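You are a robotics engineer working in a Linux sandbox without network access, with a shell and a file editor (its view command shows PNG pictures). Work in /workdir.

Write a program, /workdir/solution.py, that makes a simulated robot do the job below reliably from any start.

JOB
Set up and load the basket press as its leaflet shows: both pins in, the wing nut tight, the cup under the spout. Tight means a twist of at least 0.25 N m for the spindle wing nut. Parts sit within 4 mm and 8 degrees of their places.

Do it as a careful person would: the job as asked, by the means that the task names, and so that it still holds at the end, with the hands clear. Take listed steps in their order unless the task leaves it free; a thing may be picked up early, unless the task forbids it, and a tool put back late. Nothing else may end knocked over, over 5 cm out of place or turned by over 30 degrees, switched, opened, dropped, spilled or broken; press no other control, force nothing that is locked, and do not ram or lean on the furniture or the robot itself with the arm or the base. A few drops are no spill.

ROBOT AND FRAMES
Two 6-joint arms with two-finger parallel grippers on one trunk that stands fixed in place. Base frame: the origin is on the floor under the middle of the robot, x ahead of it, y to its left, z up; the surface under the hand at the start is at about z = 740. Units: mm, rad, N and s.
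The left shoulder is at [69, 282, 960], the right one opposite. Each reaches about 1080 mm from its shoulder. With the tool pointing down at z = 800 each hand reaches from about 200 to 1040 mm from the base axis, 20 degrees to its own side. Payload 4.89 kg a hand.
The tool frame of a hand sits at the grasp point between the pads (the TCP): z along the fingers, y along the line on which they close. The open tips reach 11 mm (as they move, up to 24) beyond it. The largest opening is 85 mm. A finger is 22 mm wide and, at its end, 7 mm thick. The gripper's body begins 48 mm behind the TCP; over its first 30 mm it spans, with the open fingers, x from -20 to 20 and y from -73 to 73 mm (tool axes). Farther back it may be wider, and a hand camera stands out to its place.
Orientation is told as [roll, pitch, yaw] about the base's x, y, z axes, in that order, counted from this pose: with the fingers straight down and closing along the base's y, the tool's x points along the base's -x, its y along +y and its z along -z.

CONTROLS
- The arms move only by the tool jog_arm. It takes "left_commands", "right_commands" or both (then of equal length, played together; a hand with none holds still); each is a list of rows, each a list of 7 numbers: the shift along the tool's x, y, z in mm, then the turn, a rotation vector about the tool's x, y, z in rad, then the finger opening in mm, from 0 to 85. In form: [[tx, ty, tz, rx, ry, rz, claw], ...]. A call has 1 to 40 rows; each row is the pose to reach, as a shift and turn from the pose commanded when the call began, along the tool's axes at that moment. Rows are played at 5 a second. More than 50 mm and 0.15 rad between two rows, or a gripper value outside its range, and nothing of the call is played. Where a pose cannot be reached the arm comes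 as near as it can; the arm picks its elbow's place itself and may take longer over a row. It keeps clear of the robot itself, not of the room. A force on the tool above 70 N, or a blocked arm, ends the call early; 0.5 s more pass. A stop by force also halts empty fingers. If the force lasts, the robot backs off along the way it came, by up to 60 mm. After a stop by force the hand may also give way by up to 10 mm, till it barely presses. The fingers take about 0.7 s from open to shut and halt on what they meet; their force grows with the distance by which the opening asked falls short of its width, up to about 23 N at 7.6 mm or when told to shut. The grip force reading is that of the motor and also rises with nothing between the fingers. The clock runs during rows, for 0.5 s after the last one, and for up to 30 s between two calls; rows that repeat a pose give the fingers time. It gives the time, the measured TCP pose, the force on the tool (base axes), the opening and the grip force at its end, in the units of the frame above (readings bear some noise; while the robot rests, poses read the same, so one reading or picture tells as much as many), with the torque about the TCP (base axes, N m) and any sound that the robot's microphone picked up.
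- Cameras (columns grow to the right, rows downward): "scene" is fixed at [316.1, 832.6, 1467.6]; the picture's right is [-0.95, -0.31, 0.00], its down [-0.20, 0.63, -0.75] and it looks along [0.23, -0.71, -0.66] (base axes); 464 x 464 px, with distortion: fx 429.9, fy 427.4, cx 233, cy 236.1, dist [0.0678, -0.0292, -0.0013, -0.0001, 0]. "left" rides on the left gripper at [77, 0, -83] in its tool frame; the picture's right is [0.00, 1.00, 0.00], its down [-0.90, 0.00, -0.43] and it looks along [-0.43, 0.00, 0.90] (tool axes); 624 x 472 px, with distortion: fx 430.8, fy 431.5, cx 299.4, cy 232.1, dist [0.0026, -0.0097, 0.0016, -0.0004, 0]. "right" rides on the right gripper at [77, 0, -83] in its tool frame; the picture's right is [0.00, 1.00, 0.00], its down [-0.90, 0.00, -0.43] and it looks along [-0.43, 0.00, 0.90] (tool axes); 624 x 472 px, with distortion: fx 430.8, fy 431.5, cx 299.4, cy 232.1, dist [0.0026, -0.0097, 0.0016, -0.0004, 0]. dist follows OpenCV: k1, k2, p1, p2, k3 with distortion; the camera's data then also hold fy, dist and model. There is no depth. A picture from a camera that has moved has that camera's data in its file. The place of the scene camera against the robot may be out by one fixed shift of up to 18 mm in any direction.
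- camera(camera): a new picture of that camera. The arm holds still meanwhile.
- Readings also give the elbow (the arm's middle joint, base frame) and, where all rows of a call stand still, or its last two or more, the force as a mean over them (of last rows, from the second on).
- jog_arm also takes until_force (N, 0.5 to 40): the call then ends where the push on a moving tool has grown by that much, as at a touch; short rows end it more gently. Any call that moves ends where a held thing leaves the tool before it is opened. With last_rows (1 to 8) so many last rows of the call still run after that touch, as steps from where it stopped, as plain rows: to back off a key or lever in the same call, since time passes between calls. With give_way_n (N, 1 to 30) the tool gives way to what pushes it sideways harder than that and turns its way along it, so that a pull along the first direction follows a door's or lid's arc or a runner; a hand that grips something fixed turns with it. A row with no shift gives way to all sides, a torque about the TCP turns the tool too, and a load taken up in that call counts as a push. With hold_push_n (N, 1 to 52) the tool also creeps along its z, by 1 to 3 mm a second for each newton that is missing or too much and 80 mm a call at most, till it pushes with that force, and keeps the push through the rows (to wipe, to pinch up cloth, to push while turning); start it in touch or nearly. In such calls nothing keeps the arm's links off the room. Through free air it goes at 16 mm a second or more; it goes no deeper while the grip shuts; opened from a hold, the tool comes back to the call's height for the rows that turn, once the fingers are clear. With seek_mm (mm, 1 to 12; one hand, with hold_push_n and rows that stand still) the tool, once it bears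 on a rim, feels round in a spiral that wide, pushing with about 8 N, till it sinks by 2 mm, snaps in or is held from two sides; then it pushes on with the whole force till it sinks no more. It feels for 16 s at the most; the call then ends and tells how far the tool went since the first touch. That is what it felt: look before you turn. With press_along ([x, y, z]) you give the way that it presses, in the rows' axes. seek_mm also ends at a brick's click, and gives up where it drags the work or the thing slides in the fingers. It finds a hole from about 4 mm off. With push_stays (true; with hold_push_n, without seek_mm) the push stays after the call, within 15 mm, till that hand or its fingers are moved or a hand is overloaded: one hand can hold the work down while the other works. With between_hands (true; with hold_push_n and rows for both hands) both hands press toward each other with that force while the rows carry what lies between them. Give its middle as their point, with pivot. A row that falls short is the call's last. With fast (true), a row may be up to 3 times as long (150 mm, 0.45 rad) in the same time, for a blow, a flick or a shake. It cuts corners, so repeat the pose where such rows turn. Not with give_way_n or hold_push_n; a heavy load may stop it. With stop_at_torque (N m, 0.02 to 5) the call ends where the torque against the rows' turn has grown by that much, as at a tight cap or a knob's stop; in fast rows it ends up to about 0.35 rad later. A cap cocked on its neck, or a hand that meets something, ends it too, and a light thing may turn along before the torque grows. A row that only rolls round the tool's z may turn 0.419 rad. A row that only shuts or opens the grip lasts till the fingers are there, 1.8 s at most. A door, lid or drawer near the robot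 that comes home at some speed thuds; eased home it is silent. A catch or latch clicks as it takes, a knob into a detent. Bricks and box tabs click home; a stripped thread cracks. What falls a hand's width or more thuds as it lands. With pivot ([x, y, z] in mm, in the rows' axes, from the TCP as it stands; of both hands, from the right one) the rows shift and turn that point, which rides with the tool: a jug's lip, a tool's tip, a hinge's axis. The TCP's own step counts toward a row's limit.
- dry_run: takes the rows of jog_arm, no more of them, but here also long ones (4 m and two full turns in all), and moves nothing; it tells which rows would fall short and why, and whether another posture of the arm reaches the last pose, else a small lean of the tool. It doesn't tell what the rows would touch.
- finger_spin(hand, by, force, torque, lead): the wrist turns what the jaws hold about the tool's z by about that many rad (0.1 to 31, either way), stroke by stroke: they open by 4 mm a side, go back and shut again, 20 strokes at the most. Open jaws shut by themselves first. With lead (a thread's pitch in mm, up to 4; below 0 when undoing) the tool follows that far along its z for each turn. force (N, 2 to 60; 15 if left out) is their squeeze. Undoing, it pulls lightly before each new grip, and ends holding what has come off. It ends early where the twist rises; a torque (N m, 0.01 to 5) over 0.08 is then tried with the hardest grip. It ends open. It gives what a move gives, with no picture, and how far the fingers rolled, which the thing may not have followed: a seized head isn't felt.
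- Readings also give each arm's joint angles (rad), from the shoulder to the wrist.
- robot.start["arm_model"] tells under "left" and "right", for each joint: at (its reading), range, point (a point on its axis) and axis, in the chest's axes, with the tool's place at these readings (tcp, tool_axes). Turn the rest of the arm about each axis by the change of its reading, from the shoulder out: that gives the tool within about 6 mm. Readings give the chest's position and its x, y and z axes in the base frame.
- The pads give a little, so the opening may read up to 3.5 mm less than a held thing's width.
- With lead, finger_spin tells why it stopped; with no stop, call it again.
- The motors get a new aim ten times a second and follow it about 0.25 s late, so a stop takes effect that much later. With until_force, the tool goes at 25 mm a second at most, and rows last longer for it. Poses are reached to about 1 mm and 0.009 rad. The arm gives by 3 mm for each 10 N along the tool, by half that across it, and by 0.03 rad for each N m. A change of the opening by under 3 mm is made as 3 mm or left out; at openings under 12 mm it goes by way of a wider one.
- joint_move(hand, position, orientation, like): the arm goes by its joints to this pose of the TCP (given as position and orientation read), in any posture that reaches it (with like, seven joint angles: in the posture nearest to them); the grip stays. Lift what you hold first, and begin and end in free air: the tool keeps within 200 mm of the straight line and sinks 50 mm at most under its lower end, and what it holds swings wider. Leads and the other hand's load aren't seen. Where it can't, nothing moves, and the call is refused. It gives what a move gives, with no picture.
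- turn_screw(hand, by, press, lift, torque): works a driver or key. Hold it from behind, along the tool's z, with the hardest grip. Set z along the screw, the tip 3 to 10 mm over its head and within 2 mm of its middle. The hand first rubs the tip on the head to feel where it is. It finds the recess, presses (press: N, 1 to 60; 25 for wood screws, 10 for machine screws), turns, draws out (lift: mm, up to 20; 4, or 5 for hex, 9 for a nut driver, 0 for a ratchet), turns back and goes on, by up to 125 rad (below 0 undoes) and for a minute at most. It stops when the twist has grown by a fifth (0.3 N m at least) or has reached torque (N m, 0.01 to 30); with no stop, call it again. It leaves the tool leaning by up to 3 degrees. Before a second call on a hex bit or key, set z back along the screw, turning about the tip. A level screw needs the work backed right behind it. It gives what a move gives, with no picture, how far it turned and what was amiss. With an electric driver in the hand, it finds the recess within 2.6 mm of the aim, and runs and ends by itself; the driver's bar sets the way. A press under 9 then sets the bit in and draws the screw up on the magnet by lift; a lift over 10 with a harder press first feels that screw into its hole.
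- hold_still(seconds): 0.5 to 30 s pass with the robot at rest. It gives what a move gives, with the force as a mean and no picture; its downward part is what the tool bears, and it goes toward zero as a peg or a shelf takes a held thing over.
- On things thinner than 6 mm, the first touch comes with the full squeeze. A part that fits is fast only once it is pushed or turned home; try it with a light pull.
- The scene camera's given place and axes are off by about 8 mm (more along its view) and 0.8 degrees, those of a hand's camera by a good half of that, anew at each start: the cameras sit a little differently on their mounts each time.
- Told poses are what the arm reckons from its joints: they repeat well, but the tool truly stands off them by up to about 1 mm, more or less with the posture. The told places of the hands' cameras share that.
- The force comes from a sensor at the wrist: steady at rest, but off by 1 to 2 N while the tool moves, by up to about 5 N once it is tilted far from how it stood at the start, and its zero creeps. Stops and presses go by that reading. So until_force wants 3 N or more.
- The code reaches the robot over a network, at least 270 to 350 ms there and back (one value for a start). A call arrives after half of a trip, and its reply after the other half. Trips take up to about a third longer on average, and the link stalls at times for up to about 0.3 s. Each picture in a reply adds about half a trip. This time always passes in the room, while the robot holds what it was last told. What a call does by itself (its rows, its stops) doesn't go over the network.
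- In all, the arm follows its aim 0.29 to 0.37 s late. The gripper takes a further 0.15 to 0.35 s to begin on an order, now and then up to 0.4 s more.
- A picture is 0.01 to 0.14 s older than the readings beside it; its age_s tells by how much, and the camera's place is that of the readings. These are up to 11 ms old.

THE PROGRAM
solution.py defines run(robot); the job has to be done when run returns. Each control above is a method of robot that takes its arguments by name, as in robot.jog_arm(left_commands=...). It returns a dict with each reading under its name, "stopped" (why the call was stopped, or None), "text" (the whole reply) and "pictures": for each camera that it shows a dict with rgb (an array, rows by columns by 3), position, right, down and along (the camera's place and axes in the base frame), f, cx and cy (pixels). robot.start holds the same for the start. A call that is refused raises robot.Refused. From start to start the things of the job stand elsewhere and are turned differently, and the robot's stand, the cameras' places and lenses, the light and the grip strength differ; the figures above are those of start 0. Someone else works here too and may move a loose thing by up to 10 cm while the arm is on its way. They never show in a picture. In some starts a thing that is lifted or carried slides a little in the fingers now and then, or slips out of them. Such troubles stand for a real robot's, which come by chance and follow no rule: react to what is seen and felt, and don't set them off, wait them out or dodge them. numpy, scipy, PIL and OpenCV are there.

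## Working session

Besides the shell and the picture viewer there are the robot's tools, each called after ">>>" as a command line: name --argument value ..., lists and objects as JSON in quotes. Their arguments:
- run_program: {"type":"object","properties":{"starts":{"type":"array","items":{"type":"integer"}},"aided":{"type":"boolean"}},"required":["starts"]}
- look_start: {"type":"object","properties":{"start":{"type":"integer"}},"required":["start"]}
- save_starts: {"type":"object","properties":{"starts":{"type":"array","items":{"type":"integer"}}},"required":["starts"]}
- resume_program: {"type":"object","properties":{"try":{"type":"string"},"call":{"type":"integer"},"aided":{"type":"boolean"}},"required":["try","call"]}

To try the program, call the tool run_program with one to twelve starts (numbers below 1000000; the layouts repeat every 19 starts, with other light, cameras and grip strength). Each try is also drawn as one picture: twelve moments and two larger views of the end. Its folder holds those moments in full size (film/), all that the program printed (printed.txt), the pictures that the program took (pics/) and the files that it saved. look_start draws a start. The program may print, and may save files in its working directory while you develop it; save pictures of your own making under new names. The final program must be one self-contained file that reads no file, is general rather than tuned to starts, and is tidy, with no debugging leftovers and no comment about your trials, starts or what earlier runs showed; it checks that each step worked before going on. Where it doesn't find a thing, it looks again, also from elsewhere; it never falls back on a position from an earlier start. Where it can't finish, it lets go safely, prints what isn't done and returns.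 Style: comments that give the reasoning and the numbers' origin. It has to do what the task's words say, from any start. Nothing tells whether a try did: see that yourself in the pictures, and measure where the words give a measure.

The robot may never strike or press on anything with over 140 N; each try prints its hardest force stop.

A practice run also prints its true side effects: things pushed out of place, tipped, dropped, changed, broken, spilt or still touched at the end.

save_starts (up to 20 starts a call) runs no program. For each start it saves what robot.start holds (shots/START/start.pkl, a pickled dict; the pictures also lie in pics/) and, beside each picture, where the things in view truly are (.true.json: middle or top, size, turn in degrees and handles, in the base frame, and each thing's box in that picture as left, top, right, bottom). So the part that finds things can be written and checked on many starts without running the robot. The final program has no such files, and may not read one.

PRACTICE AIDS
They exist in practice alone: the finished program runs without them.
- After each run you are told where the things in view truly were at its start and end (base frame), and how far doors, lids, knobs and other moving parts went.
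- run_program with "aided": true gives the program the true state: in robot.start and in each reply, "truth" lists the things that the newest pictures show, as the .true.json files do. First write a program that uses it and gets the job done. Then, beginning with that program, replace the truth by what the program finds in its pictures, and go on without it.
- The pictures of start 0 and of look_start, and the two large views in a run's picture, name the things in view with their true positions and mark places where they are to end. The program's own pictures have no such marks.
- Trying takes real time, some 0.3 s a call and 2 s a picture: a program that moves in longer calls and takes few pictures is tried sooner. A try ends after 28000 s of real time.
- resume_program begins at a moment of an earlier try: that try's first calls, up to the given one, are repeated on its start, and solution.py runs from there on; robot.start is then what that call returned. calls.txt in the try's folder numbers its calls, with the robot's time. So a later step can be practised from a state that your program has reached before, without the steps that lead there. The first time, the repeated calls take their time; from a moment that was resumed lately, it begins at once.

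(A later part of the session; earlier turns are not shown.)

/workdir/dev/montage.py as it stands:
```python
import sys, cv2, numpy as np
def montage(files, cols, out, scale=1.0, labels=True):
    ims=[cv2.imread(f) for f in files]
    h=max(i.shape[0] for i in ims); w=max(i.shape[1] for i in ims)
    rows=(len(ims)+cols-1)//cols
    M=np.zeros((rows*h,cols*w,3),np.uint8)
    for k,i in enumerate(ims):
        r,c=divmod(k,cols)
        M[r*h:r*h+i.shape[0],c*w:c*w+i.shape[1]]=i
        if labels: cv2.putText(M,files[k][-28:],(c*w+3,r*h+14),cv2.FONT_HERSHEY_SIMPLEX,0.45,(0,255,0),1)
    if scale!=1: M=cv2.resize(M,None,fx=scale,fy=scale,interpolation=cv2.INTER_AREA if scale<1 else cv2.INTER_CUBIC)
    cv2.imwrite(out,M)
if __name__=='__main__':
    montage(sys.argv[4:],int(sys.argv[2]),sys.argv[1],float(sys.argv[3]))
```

>>> run_program --starts '[3,4,7]' --aided true

```text
start 3: the program ran to its end; ended at 779 s after 310 calls; force stops 0; side effects: bp nut is still touched; picture: runs/010_start3/film.png
truly, at the start (base frame, mm): black-hooped basket half middle [710.0, 289.0, 776.0], turned -89.0 degrees; silver-hooped basket half middle [533.0, 288.0, 776.0], turned 116.0 degrees; basket pin middle [835.0, -265.0, 747.0], turned -126.0 degrees; mash bag middle [409.0, 196.0, 766.0], turned 99.0 degrees; half-moon board middle [658.0, -96.0, 747.0], turned -35.0 degrees; press block middle [450.0, 78.0, 753.0], turned 0.0 degrees; basket pin middle [535.0, -111.0, 747.0], turned -167.0 degrees; mash bag middle [336.0, 462.0, 766.0], turned -68.0 degrees; half-moon board middle [414.0, -173.0, 747.0], turned 24.0 degrees; press block middle [419.0, -29.0, 753.0], turned -20.0 degrees; thrust plate middle [543.0, -199.0, 751.0], turned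 -107.0 degrees; must cup middle [561.0, 500.0, 761.0], turned 62.0 degrees; spindle wing nut middle [895.0, -111.0, 752.0], turned 87.0 degrees; star nut middle [639.0, 575.0, 750.0], turned -90.0 degrees; thrust collar middle [577.0, 575.0, 744.0], turned -90.0 degrees; press leaflet middle [860.0, 162.0, 873.0], turned -89.0 degrees
truly, at the end (base frame, mm): black-hooped basket half middle [661.0, 110.0, 842.0], turned -90.0 degrees; silver-hooped basket half middle [609.0, 110.0, 842.0], turned 90.0 degrees; basket pin middle [635.0, 187.0, 860.0], turned 46.0 degrees; mash bag middle [610.0, 110.0, 832.0], turned 85.0 degrees; half-moon board middle [661.0, 112.0, 865.0], turned -89.0 degrees; press block middle [635.0, 131.0, 885.0], turned -90.0 degrees; basket pin middle [636.0, 33.0, 860.0], turned -150.0 degrees; half-moon board middle [609.0, 112.0, 865.0], turned 88.0 degrees; press block middle [634.0, 90.0, 885.0], turned 90.0 degrees; thrust plate middle [635.0, 110.0, 909.0], turned -107.0 degrees; must cup middle [561.0, 500.0, 761.0], turned 62.0 degrees; spindle wing nut middle [635.0, 111.0, 946.0], turned -3.0 degrees; press leaflet middle [860.0, 162.0, 873.0], turned -89.0 degrees; pin block middle [715.0, -205.0, 751.0], turned -90.0 degrees; thrust collar middle [495.0, 575.0, 744.0], turned -90.0 degrees; filter plate middle [475.0, 700.0, 746.0], turned -90.0 degrees
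op 85.1 0.1 
[295 740s]   fit press 1v sup 0.82 moved [-0.47 -0.2  -0.17] [ 0.    0.   -0.02]
[295 740s]   fit thrust plate 1v sup 0.68 moved [-0.43  0.27  0.15] [-0.5   0.05  0.07]
[295 740s] check thrust plate sup 0.68 [0.03 0.38 0.32] [-0.5   0.05  0.09] TRUE [635.0, 110.0, 909.0] yaw -107.0 tilt 0 (0.2s)
[296 742s]     jog_arm left 1 {} [ 634.6  109.9 1036.9] F [ 0.6 -0.1 -1.2] T [0.03 0.1  0.01] op 85.1 0.0 
[296 742s] ===== 11 wing nut real 903s
[296 742s] choose wing nut: at [ 895. -111.  751.] right w28.4 cost 0.07 lean 12 G [-1.74  0.   30.8 ] [  0. 168.   0.] direct True (0.4s)
[297 748s]     jog_arm left 21 {} [ 340.5  600.2 1138.7] F [ 1.5 -0.1 -1.1] T [0.03 0.23 0.01] op 85.1 0.0 
[298 754s]     jog_arm right 28 {} [ 894.3 -130.9  852.4] F [-0.4 -1.3 -0.2] T [ 0.17 -0.07 -0.02] op 84.7 0.1 
[299 754s]   fit wing nut 1v sup 0.51 moved [ 2.3   0.84 -0.04] [-0.    0.    2.28]
[300 757s]     jog_arm right 3 {} [ 897.  -122.7  818.3] F [-0.7 -0.8  0. ] T [ 0.11 -0.11 -0.03] op 40.7 0.1 
[301 760s]     jog_arm right 10 {'until_force': 6} [ 896.7 -112.7  770. ] F [-0.3 -1.3  0. ] T [ 0.18 -0.06 -0.01] op 40.7 0.0 
[302 762s]     jog_arm right 2 {} [ 896.8 -112.7  770.2] F [-0.5 -0.9  0. ] T [ 0.14 -0.03 -0.01] op 28.1 37.1 
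[303 765s]     jog_arm right 9 {} [ 896.9 -112.3  859.5] F [-0.4 -1.3 -1.9] T [ 0.2  -0.06 -0.02] op 28.1 37.3 
[303 765s] take opening 28.1 squeeze 37.3 force [-0.4 -1.3 -1.9] (0.3s)
[304 771s]     jog_arm right 22 {} [633.4 110.7 984.4] F [-0.7 -0.2 -1.4] T [ 0.03 -0.11 -0.02] op 28.1 36.5 
[305 771s]   fit wing nut 1v sup 0.42 moved [ 2.12 -1.74 -0.09] [ 0.08 -0.02 -0.22]
[305 771s]   fit press 1v sup 0.34 moved [ 0.3 -0.   0. ] [-0.   -0.    0.02]
[306 772s]     jog_arm right 1 {} [631.  112.1 984.4] F [-0.5 -0.2 -1.2] T [ 0.04 -0.08 -0.02] op 28.1 37.2 
[307 774s]     jog_arm right 3 {'until_force': 6} [631.  112.2 972.1] F [-0.3 -0.1 -0.8] T [ 0.01 -0.03 -0.02] op 28.1 36.3 
[308 774s]   fit wing nut 1v sup 0.41 moved [ 0.26 -0.64 -0.15] [ 0.1   0.07 -0.07]
[308 774s]   fit press 1v sup 0.66 moved [ 2.05 -1.76  0.01] [-0.   -0.   -0.01]
[309 776s]     jog_arm right 1 {} [632.2 110.7 972.9] F [-0.1  0.2 -0.7] T [-0.02 -0.01 -0.03] op 28.1 36.8 
[310 778s]     jog_arm right 8 {'until_force': 4} [633.1 110.5 962.6] F [ 2.3 -1.9 -1.3] T [-0.11 -0.06 -0.03] op 28.1 36.8 stopped in row 8 (right hand): the force on the tool changed by as muc
[310 778s] touch_down 0.13 force [ 2.3 -1.9 -1.3] (0.0s)
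[310 778s] end, real 934s cpu 97s

start 4: the program ran to its end; ended at 240 s after 79 calls; force stops 0; side effects: bp front is still touched; picture: runs/010_start4/film.png
truly, at the start (base frame, mm): black-hooped basket half middle [738.0, 351.0, 776.0], turned 48.0 degrees; silver-hooped basket half middle [591.0, 252.0, 776.0], turned 99.0 degrees; basket pin middle [500.0, -277.0, 747.0], turned -87.0 degrees; mash bag middle [461.0, 135.0, 766.0], turned -156.0 degrees; half-moon board middle [423.0, -69.0, 747.0], turned 12.0 degrees; press block middle [610.0, -208.0, 753.0], turned 152.0 degrees; basket pin middle [672.0, -194.0, 747.0], turned 16.0 degrees; mash bag middle [444.0, 391.0, 766.0], turned -133.0 degrees; half-moon board middle [456.0, -179.0, 747.0], turned 9.0 degrees; press block middle [399.0, 32.0, 753.0], turned -59.0 degrees; thrust plate middle [377.0, -310.0, 751.0], turned -170.0 degrees; must cup middle [554.0, 420.0, 761.0], turned 85.0 degrees; spindle wing nut middle [784.0, -416.0, 752.0], turned -174.0 degrees; pin block middle [715.0, -305.0, 751.0], turned -90.0 degrees; siphon leaflet middle [571.0, -610.0, 873.0], turned 90.0 degrees
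truly, at the end (base frame, mm): black-hooped basket half middle [664.0, 11.0, 842.0], turned -90.0 degrees; silver-hooped basket half middle [610.0, 9.0, 991.0], turned 90.0 degrees; basket pin middle [500.0, -277.0, 747.0], turned -87.0 degrees; mash bag middle [461.0, 135.0, 766.0], turned -156.0 degrees; half-moon board middle [423.0, -69.0, 747.0], turned 12.0 degrees; press block middle [610.0, -208.0, 753.0], turned 152.0 degrees; basket pin middle [672.0, -194.0, 747.0], turned 16.0 degrees; mash bag middle [444.0, 391.0, 766.0], turned -133.0 degrees; half-moon board middle [456.0, -179.0, 747.0], turned 9.0 degrees; press block middle [399.0, 32.0, 753.0], turned -59.0 degrees; thrust plate middle [377.0, -310.0, 751.0], turned -170.0 degrees; spindle wing nut middle [784.0, -416.0, 752.0], turned -174.0 degrees; press leaflet middle [879.0, 10.0, 873.0], turned -90.0 degrees; siphon leaflet middle [571.0, -610.0, 873.0], turned 90.0 degrees; pin block middle [715.0, -305.0, 751.0], turned -90.0 degrees
 206s]     jog_arm left 1 {} [687.7  80.6 973.7] F [ 0.3 -1.2  0.5] T [ 0.17 -0.07 -0.06] op 84.8 0.0 
[67 206s] ===== 1 silver-hooped half real 322s
[67 206s] choose silver-hooped half: at [591. 251. 776.] left w7.5 cost 1.15 lean 36 G [55.99  9.88 83.47] [ -87.21 -120.03  -28.33] direct True (3.0s)
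[68 215s]     jog_arm left 24 {} [575.  257.1 906.8] F [-0.4 -0.6  1.6] T [ 0.22 -0.09  0.  ] op 84.8 0.1 
[69 217s]     jog_arm left 6 {} [540.4 281.  892.2] F [-0.4 -1.2  1.6] T [ 0.29 -0.07  0.04] op 84.8 0.0 
[70 217s]   fit silver-hooped half 1v sup 0.75 moved [-0.51  0.78 -0.18] [ 0.    0.   -0.15]
[71 220s]     jog_arm left 3 {} [549.5 263.7 863.4] F [-1.  -1.2  1.6] T [ 0.27 -0.15  0.08] op 22.0 0.0 
[72 223s]     jog_arm left 10 {'until_force': 6} [563.1 237.3 823.1] F [-0.6 -0.5  1.6] T [ 0.2  -0.08  0.01] op 22.0 0.1 
[73 224s]     jog_arm left 2 {} [562.9 237.2 823.3] F [-1.4 -0.8  2. ] T [ 0.18 -0.07  0.05] op 7.2 19.8 
[74 227s]     jog_arm left 9 {} [563.  236.7 913.4] F [-0.2 -0.6 -0.3] T [ 0.11 -0.08 -0.03] op 7.2 19.5 
[74 227s] take opening 7.2 squeeze 19.5 force [-0.2 -0.6 -0.3] (0.2s)
[75 231s]     jog_arm left 15 {} [ 579.1    0.1 1036. ] F [-0.6  0.   0.7] T [ 0.12 -0.11  0.01] op 7.2 19.4 
[76 231s]   fit silver-hooped half 1v sup 0.72 moved [0.62 0.06 0.04] [ 0.67 -0.64 -0.94]
[76 231s]   fit press 1v sup 0.69 moved [-0.59 -0.15 -0.11] [ 0.   -0.   -0.02]
[77 233s]     jog_arm left 1 {} [ 579.3   -0.6 1036.9] F [ 0.2 -0.5  0.8] T [ 0.2  -0.01 -0.06] op 7.2 19.3 
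[78 238s]     jog_arm left 28 {'until_force': 6} [579.3  -0.2 958.9] F [-0.4 -0.7  0.2] T [ 0.17 -0.1   0.  ] op 7.2 19.5 stopped in row 18 (left hand): the force on the tool changed by as muc
[79 240s]     jog_arm left 4 {} [ 579.4   -0.2 1037.5] F [-0.4 -1.1  0.5] T [ 0.24 -0.09  0.  ] op 7.2 19.5 
silver-hooped half: the silver-hooped half met something on its way down
Traceback (most recent call last):
  File "solution.py", line 1662, in run
    try: _run(robot)
         ~~~~^^^^^^^
  File "solution.py", line 1557, in run
    job.fill(place)
    ~~~~~~~~^^^^^^^
  File "solution.py", line 1655, in fill
    return _fill(job, place, *a)
  File "solution.py", line 1541, in fill
    return self.set_in(arm, place, target)
           ~~~~~~~~~~~^^^^^^^^^^^^^^^^^^^^
  File "solution.py", line 1503, in set_in
    raise Trouble(f"the {place.name} met something on its way down")
<run_path>.Trouble: the silver-hooped half met something on its way down

[79 240s] end, real 378s cpu 51s

start 7: the program ran to its end; ended at 192 s after 63 calls; force stops 0; side effects: none; picture: runs/010_start7/film.png
truly, at the start (base frame, mm): black-hooped basket half middle [663.0, 368.0, 776.0], turned -15.0 degrees; silver-hooped basket half middle [592.0, 210.0, 776.0], turned 138.0 degrees; basket pin middle [704.0, -344.0, 747.0], turned 171.0 degrees; mash bag middle [417.0, 171.0, 766.0], turned -60.0 degrees; half-moon board middle [412.0, -15.0, 747.0], turned 74.0 degrees; press block middle [806.0, -354.0, 753.0], turned -108.0 degrees; basket pin middle [559.0, -142.0, 747.0], turned -86.0 degrees; mash bag middle [410.0, 327.0, 766.0], turned -85.0 degrees; half-moon board middle [368.0, -206.0, 747.0], turned 146.0 degrees; press block middle [571.0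, -287.0, 753.0], turned -55.0 degrees; thrust plate middle [687.0, -82.0, 751.0], turned -134.0 degrees; must cup middle [521.0, 357.0, 761.0], turned 38.0 degrees; spindle wing nut middle [822.0, -233.0, 752.0], turned -143.0 degrees; pin block middle [715.0, -255.0, 751.0], turned -90.0 degrees; siphon leaflet middle [571.0, -560.0, 873.0], turned 90.0 degrees
truly, at the end (base frame, mm): black-hooped basket half middle [662.0, 60.0, 842.0], turned -90.0 degrees; silver-hooped basket half middle [592.0, 210.0, 776.0], turned 138.0 degrees; basket pin middle [704.0, -344.0, 747.0], turned 171.0 degrees; mash bag middle [417.0, 171.0, 766.0], turned -60.0 degrees; half-moon board middle [412.0, -15.0, 747.0], turned 74.0 degrees; press block middle [806.0, -354.0, 753.0], turned -108.0 degrees; basket pin middle [559.0, -142.0, 747.0], turned -86.0 degrees; half-moon board middle [368.0, -206.0, 747.0], turned 146.0 degrees; press block middle [571.0, -287.0, 753.0], turned -55.0 degrees; thrust plate middle [687.0, -82.0, 751.0], turned -134.0 degrees; spindle wing nut middle [822.0, -233.0, 752.0], turned -143.0 degrees; press leaflet middle [867.0, 60.0, 873.0], turned -91.0 degrees; pin block middle [715.0, -255.0, 751.0], turned -90.0 degrees; siphon leaflet middle [571.0, -560.0, 873.0], turned 90.0 degrees
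fit black-hooped half 1v sup 0.76 moved [-0.59 -0.64  0.98] [-0.83  0.62 -0.15]
[56 175s]   fit press 1v sup 0.79 moved [ 0.01 -0.39 -0.09] [-0. -0.  0.]
[57 177s]     jog_arm left 1 {} [ 691.2   68.3 1035.4] F [ 1.4 -2.3  0.6] T [0.16 0.08 0.05] op 7.2 37.3 
[58 184s]     jog_arm left 28 {'until_force': 6} [692.   68.6 896.5] F [ 1.1 -2.9  0.8] T [0.21 0.03 0.04] op 7.2 37.8 
[59 184s]   fit black-hooped half 1v sup 0.67 moved [-0.15 -0.25 -0.15] [-0.    0.25  0.01]
[59 184s]   fit press 1v sup 0.74 moved [-0.07 -0.31 -0.18] [-0.   -0.    0.01]
[60 186s]     jog_arm left 1 {} [690.6  68.4 895.8] F [ 1.6 -3.   0.9] T [0.21 0.08 0.06] op 7.2 37.7 
[61 188s]     jog_arm left 6 {'until_force': 4} [691.5  68.9 889.7] F [ 0.7 -2.7  1.9] T [0.14 0.03 0.02] op 7.2 37.6 stopped in row 6 (left hand): the force on the tool changed by as much
[61 188s] touch_down 1.09 force [ 0.7 -2.7  1.9] (0.0s)
[62 189s]     jog_arm left 2 {} [691.5  68.9 889.7] F [ 1.2 -2.6  1.8] T [0.15 0.04 0.05] op 14.0 0.0 
[63 192s]     jog_arm left 6 {} [691.9  68.7 975.6] F [ 1.  -2.5  0.6] T [0.25 0.05 0.01] op 14.0 0.1 
[63 192s]   fit press 0v sup 0.00 moved [0. 0. 0.] [0. 0. 0.]
Traceback (most recent call last):
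  File "solution.py", line 1662, in run
    try: _run(robot)
         ~~~~^^^^^^^
  File "solution.py", line 1557, in run
    job.fill(place)
    ~~~~~~~~^^^^^^^
  File "solution.py", line 1655, in fill
    return _fill(job, place, *a)
  File "solution.py", line 1541, in fill
    return self.set_in(arm, place, target)
           ~~~~~~~~~~~^^^^^^^^^^^^^^^^^^^^
  File "solution.py", line 1520, in set_in
    self.check(arm, place, self.visit(arm, tool @ flat(z=-HOVER - 20)))
    ~~~~~~~~~~^^^^^^^^^^^^^^^^^^^^^^^^^^^^^^^^^^^^^^^^^^^^^^^^^^^^^^^^^
  File "solution.py", line 1618, in g
    t = _time.process_time(); r = f(*a, **k); say(name, show(a, r), f'({_time.process_time()-t:.1f}s)'); return r
                                  ~^^^^^^^^^
  File "solution.py", line 1525, in check
    press = self.see_press(views)
  File "solution.py", line 1467, in see_press
    T, support = fit(PRESS, press.pose, views, (0.8, 0.8, 0.4, 1e-5, 1e-5, 0.002), self.world.bulk([press]))
                 ~~~^^^^^^^^^^^^^^^^^^^^^^^^^^^^^^^^^^^^^^^^^^^^^^^^^^^^^^^^^^^^^^^^^^^^^^^^^^^^^^^^^^^^^^^^
  File "solution.py", line 1592, in fit
    v = views[0]; im = np.clip(v.image, 0, 255).astype(np.uint8)[..., ::-1].copy()
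        ~~~~~^^^
IndexError: list index out of range

[63 192s] end, real 305s cpu 47s
```

```bash
df -h /workdir | tail -1; du -sh /workdir/runs
```

```text
/dev/vda        252G  2.4G   79G   3% /
732M	/workdir/runs
```

```bash
cd /workdir; grep -v "jog_arm.*{} " runs/010_start3/printed.txt | grep -v "  find" | cut -c1-200 | sed 's/stopped in row/@/; s/the force on the tool changed by as muc.*//; s/{.until_force.: /UF/' | head -150
```

```text
[26 51s] calibrate 12 sup 0.81 [635.14 109.89 738.76] [-0.    0.    0.07] [(array([ 2.51, -1.42, -8.28]), array([-0.07,  0.52, -1.24])), (array([-2.3 , -3.66,  2.04]), array([-0.14,  0.03, -0.43]))]
[46 115s] calibrate 20 sup 0.73 [634.81 109.89 739.32] [0.   0.   0.09] [(array([ 2.35, -1.15, -8.74]), array([ 0.04,  0.53, -1.26])), (array([-5.79, -0.7 ,  2.76]), array([ 0.45,  0.72, -0.54]))]
[46 115s] survey [(array([861., 162., 872.]), 1), (array([ 572., -511.,  873.]), 180)] (44.2s)
[47 146s] ===== 0 black-hooped half real 236s
[47 146s] choose black-hooped half: at [709. 289. 775.] left w7.5 cost 1.15 lean 36 G [55.99  9.88 83.47] [ -87.21 -120.03  -28.33] direct True (2.0s)
[49 154s]   fit black-hooped half 1v sup 0.75 moved [-0.43 -0.45 -0.04] [-0.   -0.    0.01]
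[51 160s]     jog_arm left 11 UF6} [738.4 298.7 822.6] F [-0.9 -2.3  1.6] T [ 0.15 -0.15 -0.17] op 21.5 0.2 
[53 164s] take opening 7.0 squeeze 37.0 force [-0.3 -2.7  1.5] (0.2s)
[55 168s]   fit black-hooped half 1v sup 0.70 moved [-1.18 -0.39  1.01] [-0.58  0.68 -0.16]
[55 168s]   fit press 1v sup 0.75 moved [-0.25 -0.18  0.05] [ 0.    0.   -0.02]
[57 176s]     jog_arm left 28 UF6} [691.1 119.7 895.6] F [-0.9 -1.9  1.5] T [ 0.01 -0.17 -0.15] op 7.0 37.2 
[58 176s]   fit black-hooped half 1v sup 0.66 moved [-0.01  0.01  0.09] [-0.15  0.15 -0.05]
[58 176s]   fit press 1v sup 0.73 moved [-0.29 -0.07 -0.04] [0. 0. 0.]
[60 180s]     jog_arm left 6 UF4} [691.2 119.5 889. ] F [-0.3 -2.1  2.4] T [ 0.08 -0.12 -0.11] op 7.0 37.3 @ 6 (left hand): 
[60 180s] touch_down 1.23 force [-0.3 -2.1  2.4] (0.0s)
[64 187s]   fit press 1v sup 0.72 moved [-0.46 -0.13 -0.05] [ 0.    0.   -0.03]
[64 187s]   fit black-hooped half 1v sup 0.70 moved [-0.22 -0.05  0.16] [-0.18  0.04 -0.01]
[64 187s] check black-hooped half sup 0.70 [ 0.22 -0.01  0.23] [-0.18  0.04  0.02] TRUE [661.0, 110.0, 842.0] yaw -90.0 tilt 0 (0.2s)
[65 189s] ===== 1 silver-hooped half real 298s
[65 189s] choose silver-hooped half: at [533. 288. 775.] left w7.5 cost 1.15 lean 36 G [55.99  9.88 83.47] [ -87.21 -120.03  -28.33] direct True (3.0s)
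[68 201s]   fit silver-hooped half 1v sup 0.77 moved [ 0.05  0.22 -0.08] [0.   0.   0.08]
[70 207s]     jog_arm left 11 UF6} [510.5 266.6 823.2] F [ 1.4  0.3 -0.6] T [-0.06  0.13 -0.09] op 21.5 0.0 
[72 211s] take opening 7.0 squeeze 37.0 force [ 1.9  0.7 -1.6] (0.2s)
[74 215s]   fit silver-hooped half 1v sup 0.79 moved [ 1.09 -0.01  1.27] [ 0.73 -0.86 -0.47]
[74 215s]   fit press 1v sup 0.80 moved [ 0.16  0.13 -0.09] [ 0.    0.   -0.03]
[76 224s]     jog_arm left 28 UF6} [579.4 100.8 896.6] F [ 1.2  1.2 -1.8] T [-0.21  0.14 -0.09] op 7.0 37.0 
[77 224s]   fit silver-hooped half 1v sup 0.73 moved [ 0.05 -0.4   0.18] [ 0.18 -0.15 -0.03]
[77 224s]   fit press 1v sup 0.75 moved [ 0.28  0.02 -0.06] [ 0.    0.   -0.04]
[79 228s]     jog_arm left 7 UF4} [579.7 101.7 889.3] F [0.9 0.9 0. ] T [-0.1   0.11 -0.06] op 7.0 37.0 @ 6 (left hand): 
[79 228s] touch_down 1.26 force [0.9 0.9 0. ] (0.0s)
[83 234s]   fit press 1v sup 0.77 moved [-0.04 -0.07 -0.13] [ 0.   -0.   -0.04]
[83 234s]   fit silver-hooped half 1v sup 0.69 moved [0.65 0.25 0.01] [ 0.19  0.12 -0.31]
[83 234s] check silver-hooped half sup 0.69 [-0.62 -0.32  0.09] [-0.19 -0.12 -0.27] TRUE [610.0, 110.0, 842.0] yaw 90.0 tilt 0 (0.2s)
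[84 236s] ===== 2 first pin real 370s
[84 236s] choose first pin: at [ 535. -112.  746.] right w14 cost 0.93 lean 45 G [-19.76   0.    20.16] [166.3    0.    68.88] direct True (1.1s)
[87 248s]   fit pin 1v sup 0.71 moved [ 0.93 -3.28  0.1 ] [-0.   -0.    2.59]
[89 254s]     jog_arm right 10 UF6} [530.2 -88.6 766.5] F [0.5 2.8 1.2] T [-0.13  0.12 -0.14] op 26.3 0.0 
[91 259s] take opening 14.1 squeeze 36.9 force [0.7 2.9 1. ] (0.3s)
[93 263s]   fit pin 1v sup 0.55 moved [ 0.85 -2.01 -0.58] [-2.06 -1.38  0.17]
[93 263s]   fit press 1v sup 0.71 moved [ 0.3  -0.18  0.03] [ 0.   -0.   -0.02]
[95 270s]     jog_arm right 17 UF6} [645.3  16.8 923.7] F [-0.5 -3.1  0.5] T [ 0.25 -0.11 -0.18] op 14.1 37.0 
[96 270s]   fit pin 1v sup 0.55 moved [-0.09 -0.22  0.16] [-0.25 -0.21  0.07]
[96 270s]   fit press 1v sup 0.64 moved [-0.21 -0.68  0.05] [ 0.   -0.   -0.03]
[98 277s]     jog_arm right 21 UF8} [645.6  15.2 882.7] F [ 1.  -6.5  2.8] T [ 0.28 -0.09 -0.2 ] op 14.1 36.8 
[98 277s] touch_down -2.50 force [ 1.  -6.5  2.8] (0.0s)
[102 284s]   fit press 1v sup 0.75 moved [ 0.04 -0.82 -0.03] [ 0.    0.   -0.02]
[102 284s]   fit pin 1v sup 0.73 moved [ 0.11 -1.14 -0.13] [-0.    0.06  0.1 ]
[102 284s] check first pin sup 0.73 [ 0.1  -0.31 -0.1 ] [  0.06   0.04 120.12] TRUE [635.0, 33.0, 860.0] yaw -150.0 tilt 0 (0.1s)
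[103 286s] ===== 3 second pin real 447s
[103 286s] choose second pin: at [ 835. -265.  746.] left w14 cost 0.41 lean 30 G [-21.41   0.    16.82] [155.88   0.    90.  ] direct True (0.2s)
[106 301s]   fit pin 1v sup 0.54 moved [-0.88 -0.72 -0.02] [ 0.    0.   -0.66]
[108 307s]     jog_arm left 10 UF6} [ 814.9 -250.7  767.4] F [ 2.2  1.1 -0.9] T [-0.16  0.23 -0.15] op 26.3 0.2 
[110 312s] take opening 14.1 squeeze 36.8 force [ 2.3  0.6 -2.1] (0.4s)
[113 321s]   fit pin 1v sup 0.51 moved [-1.36  1.01 -0.7 ] [0.71 1.79 0.37]
[113 321s]   fit press 1v sup 0.72 moved [0.14 0.45 0.02] [ 0.    0.   -0.02]
[115 327s]     jog_arm left 17 UF6} [619.8 202.3 920.2] F [ 2.2  1.3 -0.6] T [-0.11  0.13 -0.31] op 14.1 36.8 
[116 327s]   fit pin 1v sup 0.61 moved [ 0.2  -0.56  0.34] [-0.3   0.51  0.25]
[116 327s]   fit press 1v sup 0.76 moved [0.27 0.14 0.03] [-0.    0.    0.01]
[118 334s]     jog_arm left 21 UF8} [619.8 202.3 884.5] F [2.7 0.4 1. ] T [-0.16  0.12 -0.34] op 14.1 37.7 @ 21 (left hand): 
[118 334s] touch_down 1.90 force [2.7 0.4 1. ] (0.0s)
[122 340s]   fit press 1v sup 0.77 moved [ 0.28  0.15 -0.06] [-0.    0.    0.01]
[122 340s]   fit pin 1v sup 0.67 moved [ 0.43  0.44 -0.02] [-0.09  0.18 -0.01]
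[122 340s] check second pin sup 0.67 [0.18 0.29 0.04] [ -0.15   0.13 -45.01] TRUE [635.0, 187.0, 860.0] yaw 46.0 tilt 0 (0.1s)
[123 342s] ===== 4 back mash bag real 516s
[123 342s] choose back mash bag: at [337. 461. 765.] left w46 cost 0.47 lean 12 G [24.5  24.91 54.72] [-120.95 -120.95  -12.71] direct False (1.7s)
[126 352s]   fit mash bag 1v sup 0.53 moved [-3.64  2.82 -0.01] [-0.   -0.   -1.06]
back mash bag: the mash bag needs another grasp
[126 352s] choose back mash bag: at [334. 464. 765.] left w46 cost 0.66 lean 24 G [24.5  23.38 55.49] [-114.04 -114.04  -24.24] direct False (1.5s)
[128 356s]   fit mash bag 1v sup 0.52 moved [-0.33 -1.49  0.01] [0.   0.   0.69]
[130 361s]     jog_arm left 10 UF6} [324.5 484.9 794.5] F [-0.6 -1.3  0.6] T [ 0.15 -0.09 -0.07] op 62.5 0.0 
back mash bag: the mash bag is not between the pads
[133 368s] choose back mash bag: at [333. 463. 765.] left w46 cost 0.66 lean 24 G [24.5  23.38 55.49] [-114.04 -114.04  -24.24] direct False (1.4s)
[135 371s]   fit mash bag 1v sup 0.01 moved [ 0.08 -0.14  0.  ] [ 0.   -0.    0.26]
back mash bag: the mash bag is not where it had been
[142 388s] choose back mash bag: at [405. 529. 765.] left w46 cost 0.47 lean 12 G [24.5  27.09 54.72] [120.95 120.95 -12.71] direct True (1.5s)
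[144 395s]   fit mash bag 1v sup 0.41 moved [0.5  3.29 0.01] [-0.    0.    2.76]
[146 400s]     jog_arm left 10 UF6} [392.6 555.6 794.3] F [ 0.8  0.8 -0.4] T [-0.11  0.12 -0.01] op 62.2 0.0 
[148 405s] take opening 46.2 squeeze 36.3 force [ 1.2  0.9 -3. ] (0.1s)
[150 411s]   fit mash bag 1v sup 0.53 moved [-0.61  0.34  0.97] [-0.56 -0.26 -1.09]
[150 411s]   fit press 1v sup 0.82 moved [-0.34 -0.05  0.  ] [-0.    0.   -0.01]
[152 417s]     jog_arm left 15 UF6} [660.1 135.9 937.5] F [ 1.   0.8 -2.4] T [-0.03  0.13 -0.01] op 46.2 35.9 
[153 417s]   fit mash bag 1v sup 0.48 moved [ 0.37  0.21 -0.  ] [0.87 0.11 0.73]
[153 417s]   fit press 1v sup 0.79 moved [-0.54 -0.18 -0.05] [-0.    0.   -0.01]
[155 422s]     jog_arm left 12 UF4} [659.1 136.4 902.1] F [ 1.2  0.5 -2.6] T [-0.02  0.18 -0.01] op 46.2 36.4 
[159 428s]   fit press 1v sup 0.81 moved [-0.28  0.05 -0.13] [-0.  0. -0.]
[159 428s]   fit mash bag 1v sup 0.55 moved [ 1.73 -2.17  0.54] [-0.    0.25  0.71]
[159 428s] check back mash bag sup 0.55 [ 1.9  -2.54  0.78] [-0.    0.25  0.71] TRUE [661.0, 106.0, 832.0] yaw -93.0 tilt 0 (0.2s)
[160 430s] ===== 5 front mash bag real 602s
[160 430s] choose front mash bag: at [341. 457. 765.] left w46 cost 0.47 lean 12 G [ 24.5  -27.09  54.72] [-120.95 -120.95  -12.71] direct True (0.9s)
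[162 434s]   fit mash bag 1v sup 0.02 moved [-0.05  0.27 -0.  ] [-0.   -0.    0.11]
front mash bag: the mash bag is not where it had been
[186 488s] choose front mash bag: at [410. 196. 765.] left w46 cost 0.47 lean 12 G [ 24.5  -27.09  54.72] [-120.95 -120.95  -12.71] direct True (1.5s)
[189 499s]   fit mash bag 1v sup 0.47 moved [-2.18  0.44  0.01] [ 0.   -0.   -0.55]
[191 505s]     jog_arm left 10 UF6} [403.4 223.7 793.9] F [ 0.6  1.  -0.6] T [-0.14  0.09 -0.01] op 62.5 0.0 
[193 510s] take opening 46.6 squeeze 36.6 force [ 1.3  0.9 -2.7] (0.2s)
[195 514s]   fit mash bag 1v sup 0.44 moved [-0.15 -1.5   2.23] [-2.03  0.07  0.1 ]
[195 514s]   fit press 1v sup 0.75 moved [ 0.1   0.4  -0.09] [ 0. -0. -0.]
[197 519s]     jog_arm left 15 UF6} [611.4 138.1 937.5] F [ 0.8  0.9 -1.9] T [-0.07  0.13 -0.01] op 46.6 36.6 
[198 519s]   fit mash bag 1v sup 0.47 moved [ 0.19 -0.5   0.46] [-0.73  0.    0.05]
[198 519s]   fit press 1v sup 0.73 moved [ 0.35 -0.04  0.02] [ 0.    0.   -0.04]
[200 524s]     jog_arm left 12 UF4} [611.7 137.7 916.2] F [ 1.1  0.4 -2.1] T [-0.13  0.17 -0.02] op 46.6 36.2 @ 9 (left hand): 
[204 530s]   fit press 1v sup 0.71 moved [ 0.27 -0.06 -0.07] [ 0.    0.   -0.01]
[204 530s]   fit mash bag 1v sup 0.47 moved [-1.59 -0.64  0.01] [ 0.09 -0.08 -0.71]
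[204 530s] check front mash bag sup 0.47 [1.83 0.83 0.11] [-0.09  0.08 -0.7 ] TRUE [610.0, 110.0, 832.0] yaw 85.0 tilt 0 (0.2s)
[205 532s] ===== 6 back board real 696s
[205 532s] choose back board: at [659. -96. 746.] left w48 cost 0.47 lean 12 G [25.   27.65 25.38] [120.95 120.95 -12.71] direct True (2.4s)
[207 539s]   fit half-moon board 1v sup 0.86 moved [-0.9  -0.23 -0.15] [ 0.    0.   -0.18]
[209 545s]     jog_arm left 11 UF6} [634.4 -80.7 764.8] F [ 1.7 -0.1 -0.7] T [-0.01  0.23 -0.01] op 59.9 0.1 
[211 550s] take opening 47.4 squeeze 36.4 force [ 1.3  0.3 -1.1] (0.2s)
[213 554s]   fit half-moon board 1v sup 0.85 moved [-0.51 -1.65 -1.4 ] [-0.21  0.12  0.11]
[213 554s]   fit press 1v sup 0.80 moved [-0.37  0.02 -0.05] [-0.    0.   -0.03]
[215 560s]     jog_arm left 15 UF6} [659.7 139.3 908.7] F [ 1.2  0.6 -1.1] T [-0.07  0.17 -0.01] op 47.4 36.1 
[216 560s]   fit half-moon board 1v sup 0.76 moved [ 0.1  -0.49  0.23] [-0.25 -0.03 -0.1 ]
[216 560s]   fit press 1v sup 0.77 moved [-0.47 -0.25 -0.02] [-0.    0.   -0.03]
[218 564s]     jog_arm left 3 UF4} [660.  139.8 901.5] F [ 1.1  0.8 -1.5] T [-0.13  0.17 -0.01] op 47.4 36.4 
[222 569s]   fit press 1v sup 0.80 moved [-0.48 -0.16  0.05] [-0.    0.    0.01]
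[222 569s]   fit half-moon board 1v sup 0.85 moved [-0.18  1.46 -0.33] [0.04 0.02 1.18]
[222 569s] check back board sup 0.85 [ 0.31  1.1  -0.38] [0.04 0.02 1.17] TRUE [661.0, 112.0, 865.0] yaw -89.0 tilt 0 (0.2s)
[223 571s] ===== 7 front board real 737s
[223 571s] choose front board: at [ 415. -173.  746.] left w48 cost 0.47 lean 12 G [ 25.   -27.65  25.38] [-120.95 -120.95  -12.71] direct True (1.0s)
[225 577s]   fit half-moon board 1v sup 0.95 moved [-1.18  0.32 -0.18] [ 0.    0.   -0.45]
[227 582s]     jog_arm left 11 UF6} [ 439.  -162.4  765.7] F [-0.6  0.8 -0.4] T [-0.11 -0.05  0.06] op 59.9 0.1 
[229 587s] take opening 47.7 squeeze 36.5 force [ 0.  -0.1 -2. ] (0.1s)
[231 592s]   fit half-moon board 1v sup 0.82 moved [-0.27 -0.59 -0.59] [0.55 0.03 0.75]
[231 592s]   fit press 1v sup 0.77 moved [ 0.04  0.11 -0.02] [ 0.    0.   -0.01]
[233 598s]     jog_arm left 15 UF6} [611.6 138.3 909.3] F [ 0.9  0.6 -1.7] T [-0.11  0.14  0.  ] op 47.7 36.9 
[234 598s]   fit half-moon board 1v sup 0.81 moved [ 0.06 -0.21 -0.38] [ 1.1  -0.11  0.09]
[234 598s]   fit press 1v sup 0.74 moved [ 0.03  0.06 -0.01] [ 0.    0.   -0.01]
[236 601s]     jog_arm left 3 UF4} [610.8 138.6 902.2] F [-0.2  0.8 -1.3] T [-0.11 -0.01  0.03] op 47.7 36.9 
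[240 607s]   fit press 1v sup 0.73 moved [-0.15  0.35 -0.11] [ 0.    0.   -0.02]
[240 607s]   fit half-moon board 1v sup 0.96 moved [-0.59  1.82  0.15] [ 0.13 -0.13 -1.39]
[240 607s] check front board sup 0.96 [ 0.43 -0.88  0.32] [-0.13  0.13 -1.37] TRUE [609.0, 112.0, 865.0] yaw 88.0 tilt 0 (0.2s)
[241 609s] ===== 8 first block real 775s
[241 609s] choose first block: at [450.  78. 752.] left w73.4 cost 0.07 lean 12 G [ 0.   -0.14 25.24] [-120.95 -120.95  -12.71] direct True (1.6s)
[243 614s]   fit press block 1v sup 0.77 moved [-0.98 -0.26 -0.08] [0.   0.   0.66]
[245 620s]     jog_arm left 10 UF6} [450.2  77.4 763.9] F [ 0.  -0.1 -0.6] T [0.02 0.04 0.02] op 85.1 0.0 
[247 625s] take opening 74.0 squeeze 36.4 force [ 0.1 -1.1 -1.2] (0.2s)
[249 629s]   fit press block 1v sup 0.74 moved [-0.54 -1.55 -1.49] [-0.58  0.1   0.23]
[249 629s]   fit press 1v sup 0.79 moved [-0.44 -0.09 -0.04] [-0.  0.  0.]
[251 635s]     jog_arm left 15 UF6} [635.  130.4 908.9] F [ 0.6 -1.  -1. ] T [0.16 0.09 0.02] op 74.0 36.8 
[252 635s]   fit press block 1v sup 0.74 moved [ 0.22 -0.   -0.44] [ 0.12 -0.09  0.04]
[252 635s]   fit press 1v sup 0.82 moved [-0.2   0.04  0.05] [ 0.    0.   -0.01]
[254 640s]     jog_arm left 9 UF4} [635.7 130.4 896.5] F [ 0.9 -1.   0.1] T [0.13 0.15 0.03] op 74.0 36.7 @ 9 (left hand): 
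[254 640s] touch_down -1.18 force [ 0.9 -1.   0.1] (0.0s)
[258 646s]   fit press 1v sup 0.81 moved [-0.3   0.12 -0.12] [-0.  0. -0.]
[258 646s]   fit press block 1v sup 0.84 moved [ 0.21  0.68 -0.28] [ 0.71 -0.14  0.24]
[258 646s] check first block sup 0.84 [ 0.54  0.72 -0.17] [ 0.71 -0.14  0.24] TRUE [635.0, 131.0, 885.0] yaw -90.0 tilt 0 (0.2s)
[259 647s] ===== 9 second block real 810s
[259 647s] choose second block: at [420. -30. 752.] left w73.4 cost 0.07 lean 12 G [ 0.   -0.14 25.24] [-120.95 -120.95  -12.71] direct True (0.8s)
[261 652s]   fit press block 1v sup 0.72 moved [-0.73  0.31 -0.06] [ 0.    0.   -0.75]
```

```bash
cd /workdir; sed -n '/calibrate 2/,/===== 1/p' runs/010_start4/printed.txt | grep -v "  find" | cut -c1-220; grep calibrate runs/010_start[37]/printed.txt | cut -c1-260
```

```text
[47 125s] calibrate 20 sup 0.74 [635.62  10.17 740.41] [-0.    0.    0.03] [(array([ 3.82,  0.58, -0.93]), array([0.57, 0.39, 0.08])), (array([-0.32,  2.93,  3.48]), array([0.13, 0.63, 0.29]))]
[47 125s] survey [(array([880.,  10., 873.]), 0), (array([ 572., -610.,  873.]), -180), (array([874., 670., 873.]), -53)] (42.5s)
[48 157s]     jog_arm left 1 {} [494.8 -52.1 970.4] F [-2.8 -0.8 -0.8] T [ 0.15 -0.29 -0.2 ] op 85.2 0.0 
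[48 157s] ===== 0 black-hooped half real 243s
[48 157s] choose black-hooped half: at [738. 350. 776.] left w7.5 cost 1.09 lean 36 G [56.3   7.9  83.47] [106.65 106.65 -34.65] direct True (1.6s)
[49 166s]     jog_arm left 25 {} [677.  290.9 921. ] F [-1.7 -1.8 -1.7] T [ 0.33 -0.24 -0.05] op 85.2 0.0 
[50 168s]     jog_arm left 4 {} [677.4 326.3 892.1] F [-1.8 -1.1 -1.8] T [ 0.23 -0.26 -0.09] op 85.2 0.1 
[51 168s]   fit black-hooped half 1v sup 0.62 moved [-0.61  0.02 -0.29] [-0.   -0.   -0.09]
[52 171s]     jog_arm left 3 {} [689.9 342.3 863.9] F [-1.6 -0.5 -1.1] T [ 0.13 -0.19 -0.13] op 22.0 0.1 
[53 174s]     jog_arm left 11 {'until_force': 6} [709.8 364.3 823.1] F [-1.9 -0.5 -0.6] T [ 0.1  -0.24 -0.15] op 22.0 0.0 
[54 176s]     jog_arm left 2 {} [709.7 364.3 823.2] F [-2.4  0.  -0.4] T [ 0.14 -0.21 -0.17] op 8.5 20.0 
[55 179s]     jog_arm left 9 {} [709.5 364.4 913.4] F [-1.2 -1.2 -3.5] T [ 0.31 -0.22 -0.07] op 8.5 19.7 
[55 179s] take opening 8.5 squeeze 19.7 force [-1.2 -1.2 -3.5] (1.6s)
[56 184s]     jog_arm left 23 {} [ 691.    18.  1036.2] F [ 0.7 -0.1  0.3] T [ 0.11 -0.01 -0.09] op 8.5 20.0 
[57 184s]   fit black-hooped half 1v sup 0.51 moved [-0.12 -1.24  1.07] [0.11 2.01 0.96]
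[57 184s]   fit press 1v sup 0.71 moved [-0.03 -0.05 -0.02] [-0.    0.   -0.01]
[58 186s]     jog_arm left 1 {} [ 690.1   18.8 1036.8] F [ 0.2 -0.3  0.5] T [ 0.15 -0.08 -0.06] op 8.5 19.9 
[59 193s]     jog_arm left 28 {'until_force': 6} [690.2  18.5 896.9] F [ 0.1 -0.4  1.1] T [ 0.21 -0.08 -0.03] op 8.5 19.8 
[60 193s]   fit black-hooped half 1v sup 0.48 moved [ 0.03  0.09 -0.47] [-0.03  0.35 -0.03]
[60 193s]   fit press 1v sup 0.60 moved [-0.4  -0.19 -0.24] [ 0.    0.   -0.02]
[61 195s]     jog_arm left 1 {} [689.2  18.5 897.5] F [ 1.2 -0.3  0.9] T [ 0.17  0.06 -0.13] op 8.5 19.5 
[62 197s]     jog_arm left 7 {'until_force': 4} [689.6  18.1 889.4] F [ 0.8 -0.7  2.4] T [ 0.17 -0.06 -0.06] op 8.5 19.6 stopped in row 7 (left hand): the force on the tool changed by as much
[62 197s] touch_down 0.04 force [ 0.8 -0.7  2.4] (0.0s)
[63 199s]     jog_arm left 2 {} [689.6  18.1 889.4] F [ 0.8 -0.5  1.8] T [ 0.2   0.   -0.08] op 14.5 0.1 
[64 201s]     jog_arm left 6 {} [689.3  18.5 976.3] F [-0.4 -0.5  1.3] T [ 0.15 -0.13 -0.01] op 14.8 0.0 
[65 204s]     jog_arm left 4 {} [687.6  80.6 973.7] F [ 0.3 -1.   0.8] T [ 0.18 -0.07 -0.06] op 84.8 0.2 
[66 204s]   fit press 1v sup 0.70 moved [-0.16 -0.61 -0.24] [-0.    0.   -0.01]
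[66 204s]   fit black-hooped half 1v sup 0.50 moved [-1.25 -0.33 -0.23] [ 0.14 -0.15 -0.58]
[66 204s] check black-hooped half sup 0.50 [-0.99  0.63 -0.05] [ 0.14 -0.15 -0.57] TRUE [660.0, 10.0, 842.0] yaw -90.0 tilt 0 (0.3s)
[67 206s]     jog_arm left 1 {} [687.7  80.6 973.7] F [ 0.3 -1.2  0.5] T [ 0.17 -0.07 -0.06] op 84.8 0.0 
[67 206s] ===== 1 silver-hooped half real 322s
runs/010_start3/printed.txt:[26 51s] calibrate 12 sup 0.81 [635.14 109.89 738.76] [-0.    0.    0.07] [(array([ 2.51, -1.42, -8.28]), array([-0.07,  0.52, -1.24])), (array([-2.3 , -3.66,  2.04]), array([-0.14,  0.03, -0.43]))]
runs/010_start3/printed.txt:[46 115s] calibrate 20 sup 0.73 [634.81 109.89 739.32] [0.   0.   0.09] [(array([ 2.35, -1.15, -8.74]), array([ 0.04,  0.53, -1.26])), (array([-5.79, -0.7 ,  2.76]), array([ 0.45,  0.72, -0.54]))]
runs/010_start7/printed.txt:[26 51s] calibrate 12 sup 0.78 [635.38  59.04 740.8 ] [-0.    0.    0.01] [(array([-6.23, -0.56, -5.52]), array([ 1.13, -0.62,  0.24])), (array([-5.8 ,  0.2 , -0.32]), array([ 0.32,  0.57, -0.3 ]))]
runs/010_start7/printed.txt:[47 122s] calibrate 20 sup 0.71 [635.5   59.33 739.91] [-0.    0.    0.05] [(array([-5.8 , -1.04, -4.63]), array([ 1.02, -0.69,  0.21])), (array([-3.63,  0.41,  0.07]), array([ 0.34,  0.16, -0.43]))]
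```

```bash
cd /workdir; cat > dev/tr.py <<'E'
import pickle,sys
s,L=pickle.load(open(f'/workdir/runs/{sys.argv[1]}/log.pkl','rb'))
key=sys.argv[2]; last=None
for i,(n,k,r) in enumerate(L):
    c=[(t['name'][:6],t['centre'],t['yaw'],t['tilt']) for t in r.get('truth') or [] if key in t['name']]
    if c and c!=last: print(i+1,n,c); last=c
E
python dev/tr.py 010_start4 hooped | tail -22; grep "find mash" runs/010_start3/printed.txt | cut -c1-250;  python dev/tr.py 010_start3 bag | sed -n 1,60p | awk '$1>120' | head -20; ls runs/010_start4/film; python dev/montage.py view/a.png 2 1 runs/010_start4/fit_051*.png runs/010_start4/fit_060_*half.png runs/010_start4/fit_066_*half.png runs/010_start4/fit_076_*half.png
```

```text
1 jog_arm [('black-', [738.0, 351.0, 776.0], 48.0, 0), ('silver', [591.0, 252.0, 776.0], 99.0, 0)]
54 jog_arm [('black-', [739.0, 351.0, 777.0], 49.0, 1), ('silver', [591.0, 252.0, 776.0], 99.0, 0)]
55 jog_arm [('black-', [739.0, 350.0, 867.0], 49.0, 2), ('silver', [591.0, 252.0, 776.0], 99.0, 0)]
56 jog_arm [('black-', [660.0, 9.0, 990.0], -89.0, 2), ('silver', [591.0, 252.0, 776.0], 99.0, 0)]
58 jog_arm [('black-', [661.0, 11.0, 990.0], -90.0, 0), ('silver', [591.0, 252.0, 776.0], 99.0, 0)]
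59 jog_arm [('black-', [661.0, 10.0, 850.0], -90.0, 0), ('silver', [591.0, 252.0, 776.0], 99.0, 0)]
61 jog_arm [('black-', [660.0, 10.0, 850.0], -90.0, 0), ('silver', [591.0, 252.0, 776.0], 99.0, 0)]
62 jog_arm [('black-', [660.0, 10.0, 842.0], -90.0, 1), ('silver', [591.0, 252.0, 776.0], 99.0, 0)]
63 jog_arm [('black-', [660.0, 10.0, 842.0], -90.0, 0), ('silver', [591.0, 252.0, 776.0], 99.0, 0)]
73 jog_arm [('black-', [660.0, 10.0, 842.0], -90.0, 0), ('silver', [592.0, 251.0, 776.0], 98.0, 1)]
74 jog_arm [('black-', [660.0, 10.0, 842.0], -90.0, 0), ('silver', [592.0, 251.0, 867.0], 98.0, 1)]
75 jog_arm [('black-', [660.0, 10.0, 842.0], -90.0, 0), ('silver', [610.0, 10.0, 989.0], 90.0, 1)]
77 jog_arm [('black-', [660.0, 10.0, 842.0], -90.0, 0), ('silver', [610.0, 9.0, 990.0], 90.0, 1)]
78 jog_arm [('black-', [664.0, 11.0, 842.0], -90.0, 0), ('silver', [610.0, 9.0, 912.0], 90.0, 1)]
79 jog_arm [('black-', [664.0, 11.0, 842.0], -90.0, 0), ('silver', [610.0, 9.0, 991.0], 90.0, 1)]
[46 115s]   find mash bag [(np.float64(0.42), array([337., 461., 765.])), (np.float64(0.34), array([341., 457., 765.])), (np.float64(0.33), array([409., 196., 765.]))]
[142 388s]   find mash bag [(np.float64(0.39), array([405., 529., 765.])), (np.float64(0.3), array([409., 525., 765.])), (np.float64(0.19), array([413., 509., 765.]))]
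[169 451s]   find mash bag [(np.float64(0.2), array([550., 677., 765.])), (np.float64(0.18), array([572., 640., 765.])), (np.float64(0.11), array([419., 223., 765.]))]
[186 488s]   find mash bag [(np.float64(0.38), array([410., 196., 765.])), (np.float64(0.28), array([409., 191., 765.])), (np.float64(0.21), array([411., 229., 765.]))]
129 jog_arm [('mash b', [409.0, 196.0, 766.0], 99.0, 0), ('mash b', [365.0, 491.0, 766.0], -70.0, 0)]
130 jog_arm [('mash b', [409.0, 196.0, 766.0], 99.0, 0), ('mash b', [406.0, 530.0, 766.0], -66.0, 0)]
148 jog_arm [('mash b', [409.0, 196.0, 766.0], 99.0, 0), ('mash b', [406.0, 530.0, 856.0], -66.0, 0)]
149 jog_arm [('mash b', [409.0, 196.0, 766.0], 99.0, 0), ('mash b', [661.0, 108.0, 979.0], -92.0, 0)]
151 jog_arm [('mash b', [409.0, 196.0, 766.0], 99.0, 0), ('mash b', [661.0, 107.0, 979.0], -91.0, 1)]
152 jog_arm [('mash b', [409.0, 196.0, 766.0], 99.0, 0), ('mash b', [661.0, 107.0, 909.0], -91.0, 1)]
154 jog_arm [('mash b', [409.0, 196.0, 766.0], 99.0, 0), ('mash b', [660.0, 107.0, 910.0], -92.0, 0)]
155 jog_arm [('mash b', [409.0, 196.0, 766.0], 99.0, 0), ('mash b', [660.0, 107.0, 873.0], -92.0, 0)]
156 jog_arm [('mash b', [409.0, 196.0, 766.0], 99.0, 0), ('mash b', [661.0, 106.0, 832.0], -93.0, 0)]
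192 jog_arm [('mash b', [407.0, 196.0, 766.0], 99.0, 0), ('mash b', [661.0, 106.0, 832.0], -93.0, 0)]
193 jog_arm [('mash b', [407.0, 196.0, 855.0], 99.0, 0), ('mash b', [661.0, 106.0, 832.0], -93.0, 0)]
194 jog_arm [('mash b', [611.0, 109.0, 980.0], 91.0, 0), ('mash b', [661.0, 106.0, 832.0], -93.0, 0)]
196 jog_arm [('mash b', [611.0, 111.0, 979.0], 90.0, 2), ('mash b', [661.0, 106.0, 832.0], -93.0, 0)]
197 jog_arm [('mash b', [610.0, 111.0, 908.0], 90.0, 2), ('mash b', [661.0, 106.0, 832.0], -93.0, 0)]
199 jog_arm [('mash b', [610.0, 111.0, 908.0], 90.0, 3), ('mash b', [661.0, 106.0, 832.0], -93.0, 0)]
200 jog_arm [('mash b', [610.0, 111.0, 886.0], 90.0, 3), ('mash b', [661.0, 106.0, 832.0], -93.0, 0)]
201 jog_arm [('mash b', [610.0, 110.0, 832.0], 85.0, 0), ('mash b', [661.0, 106.0, 832.0], -93.0, 0)]
00_0s.png
01_15s.png
02_36s.png
03_51s.png
04_66s.png
05_83s.png
06_105s.png
07_123s.png
08_166s.png
09_186s.png
10_227s.png
11_240s.png
```

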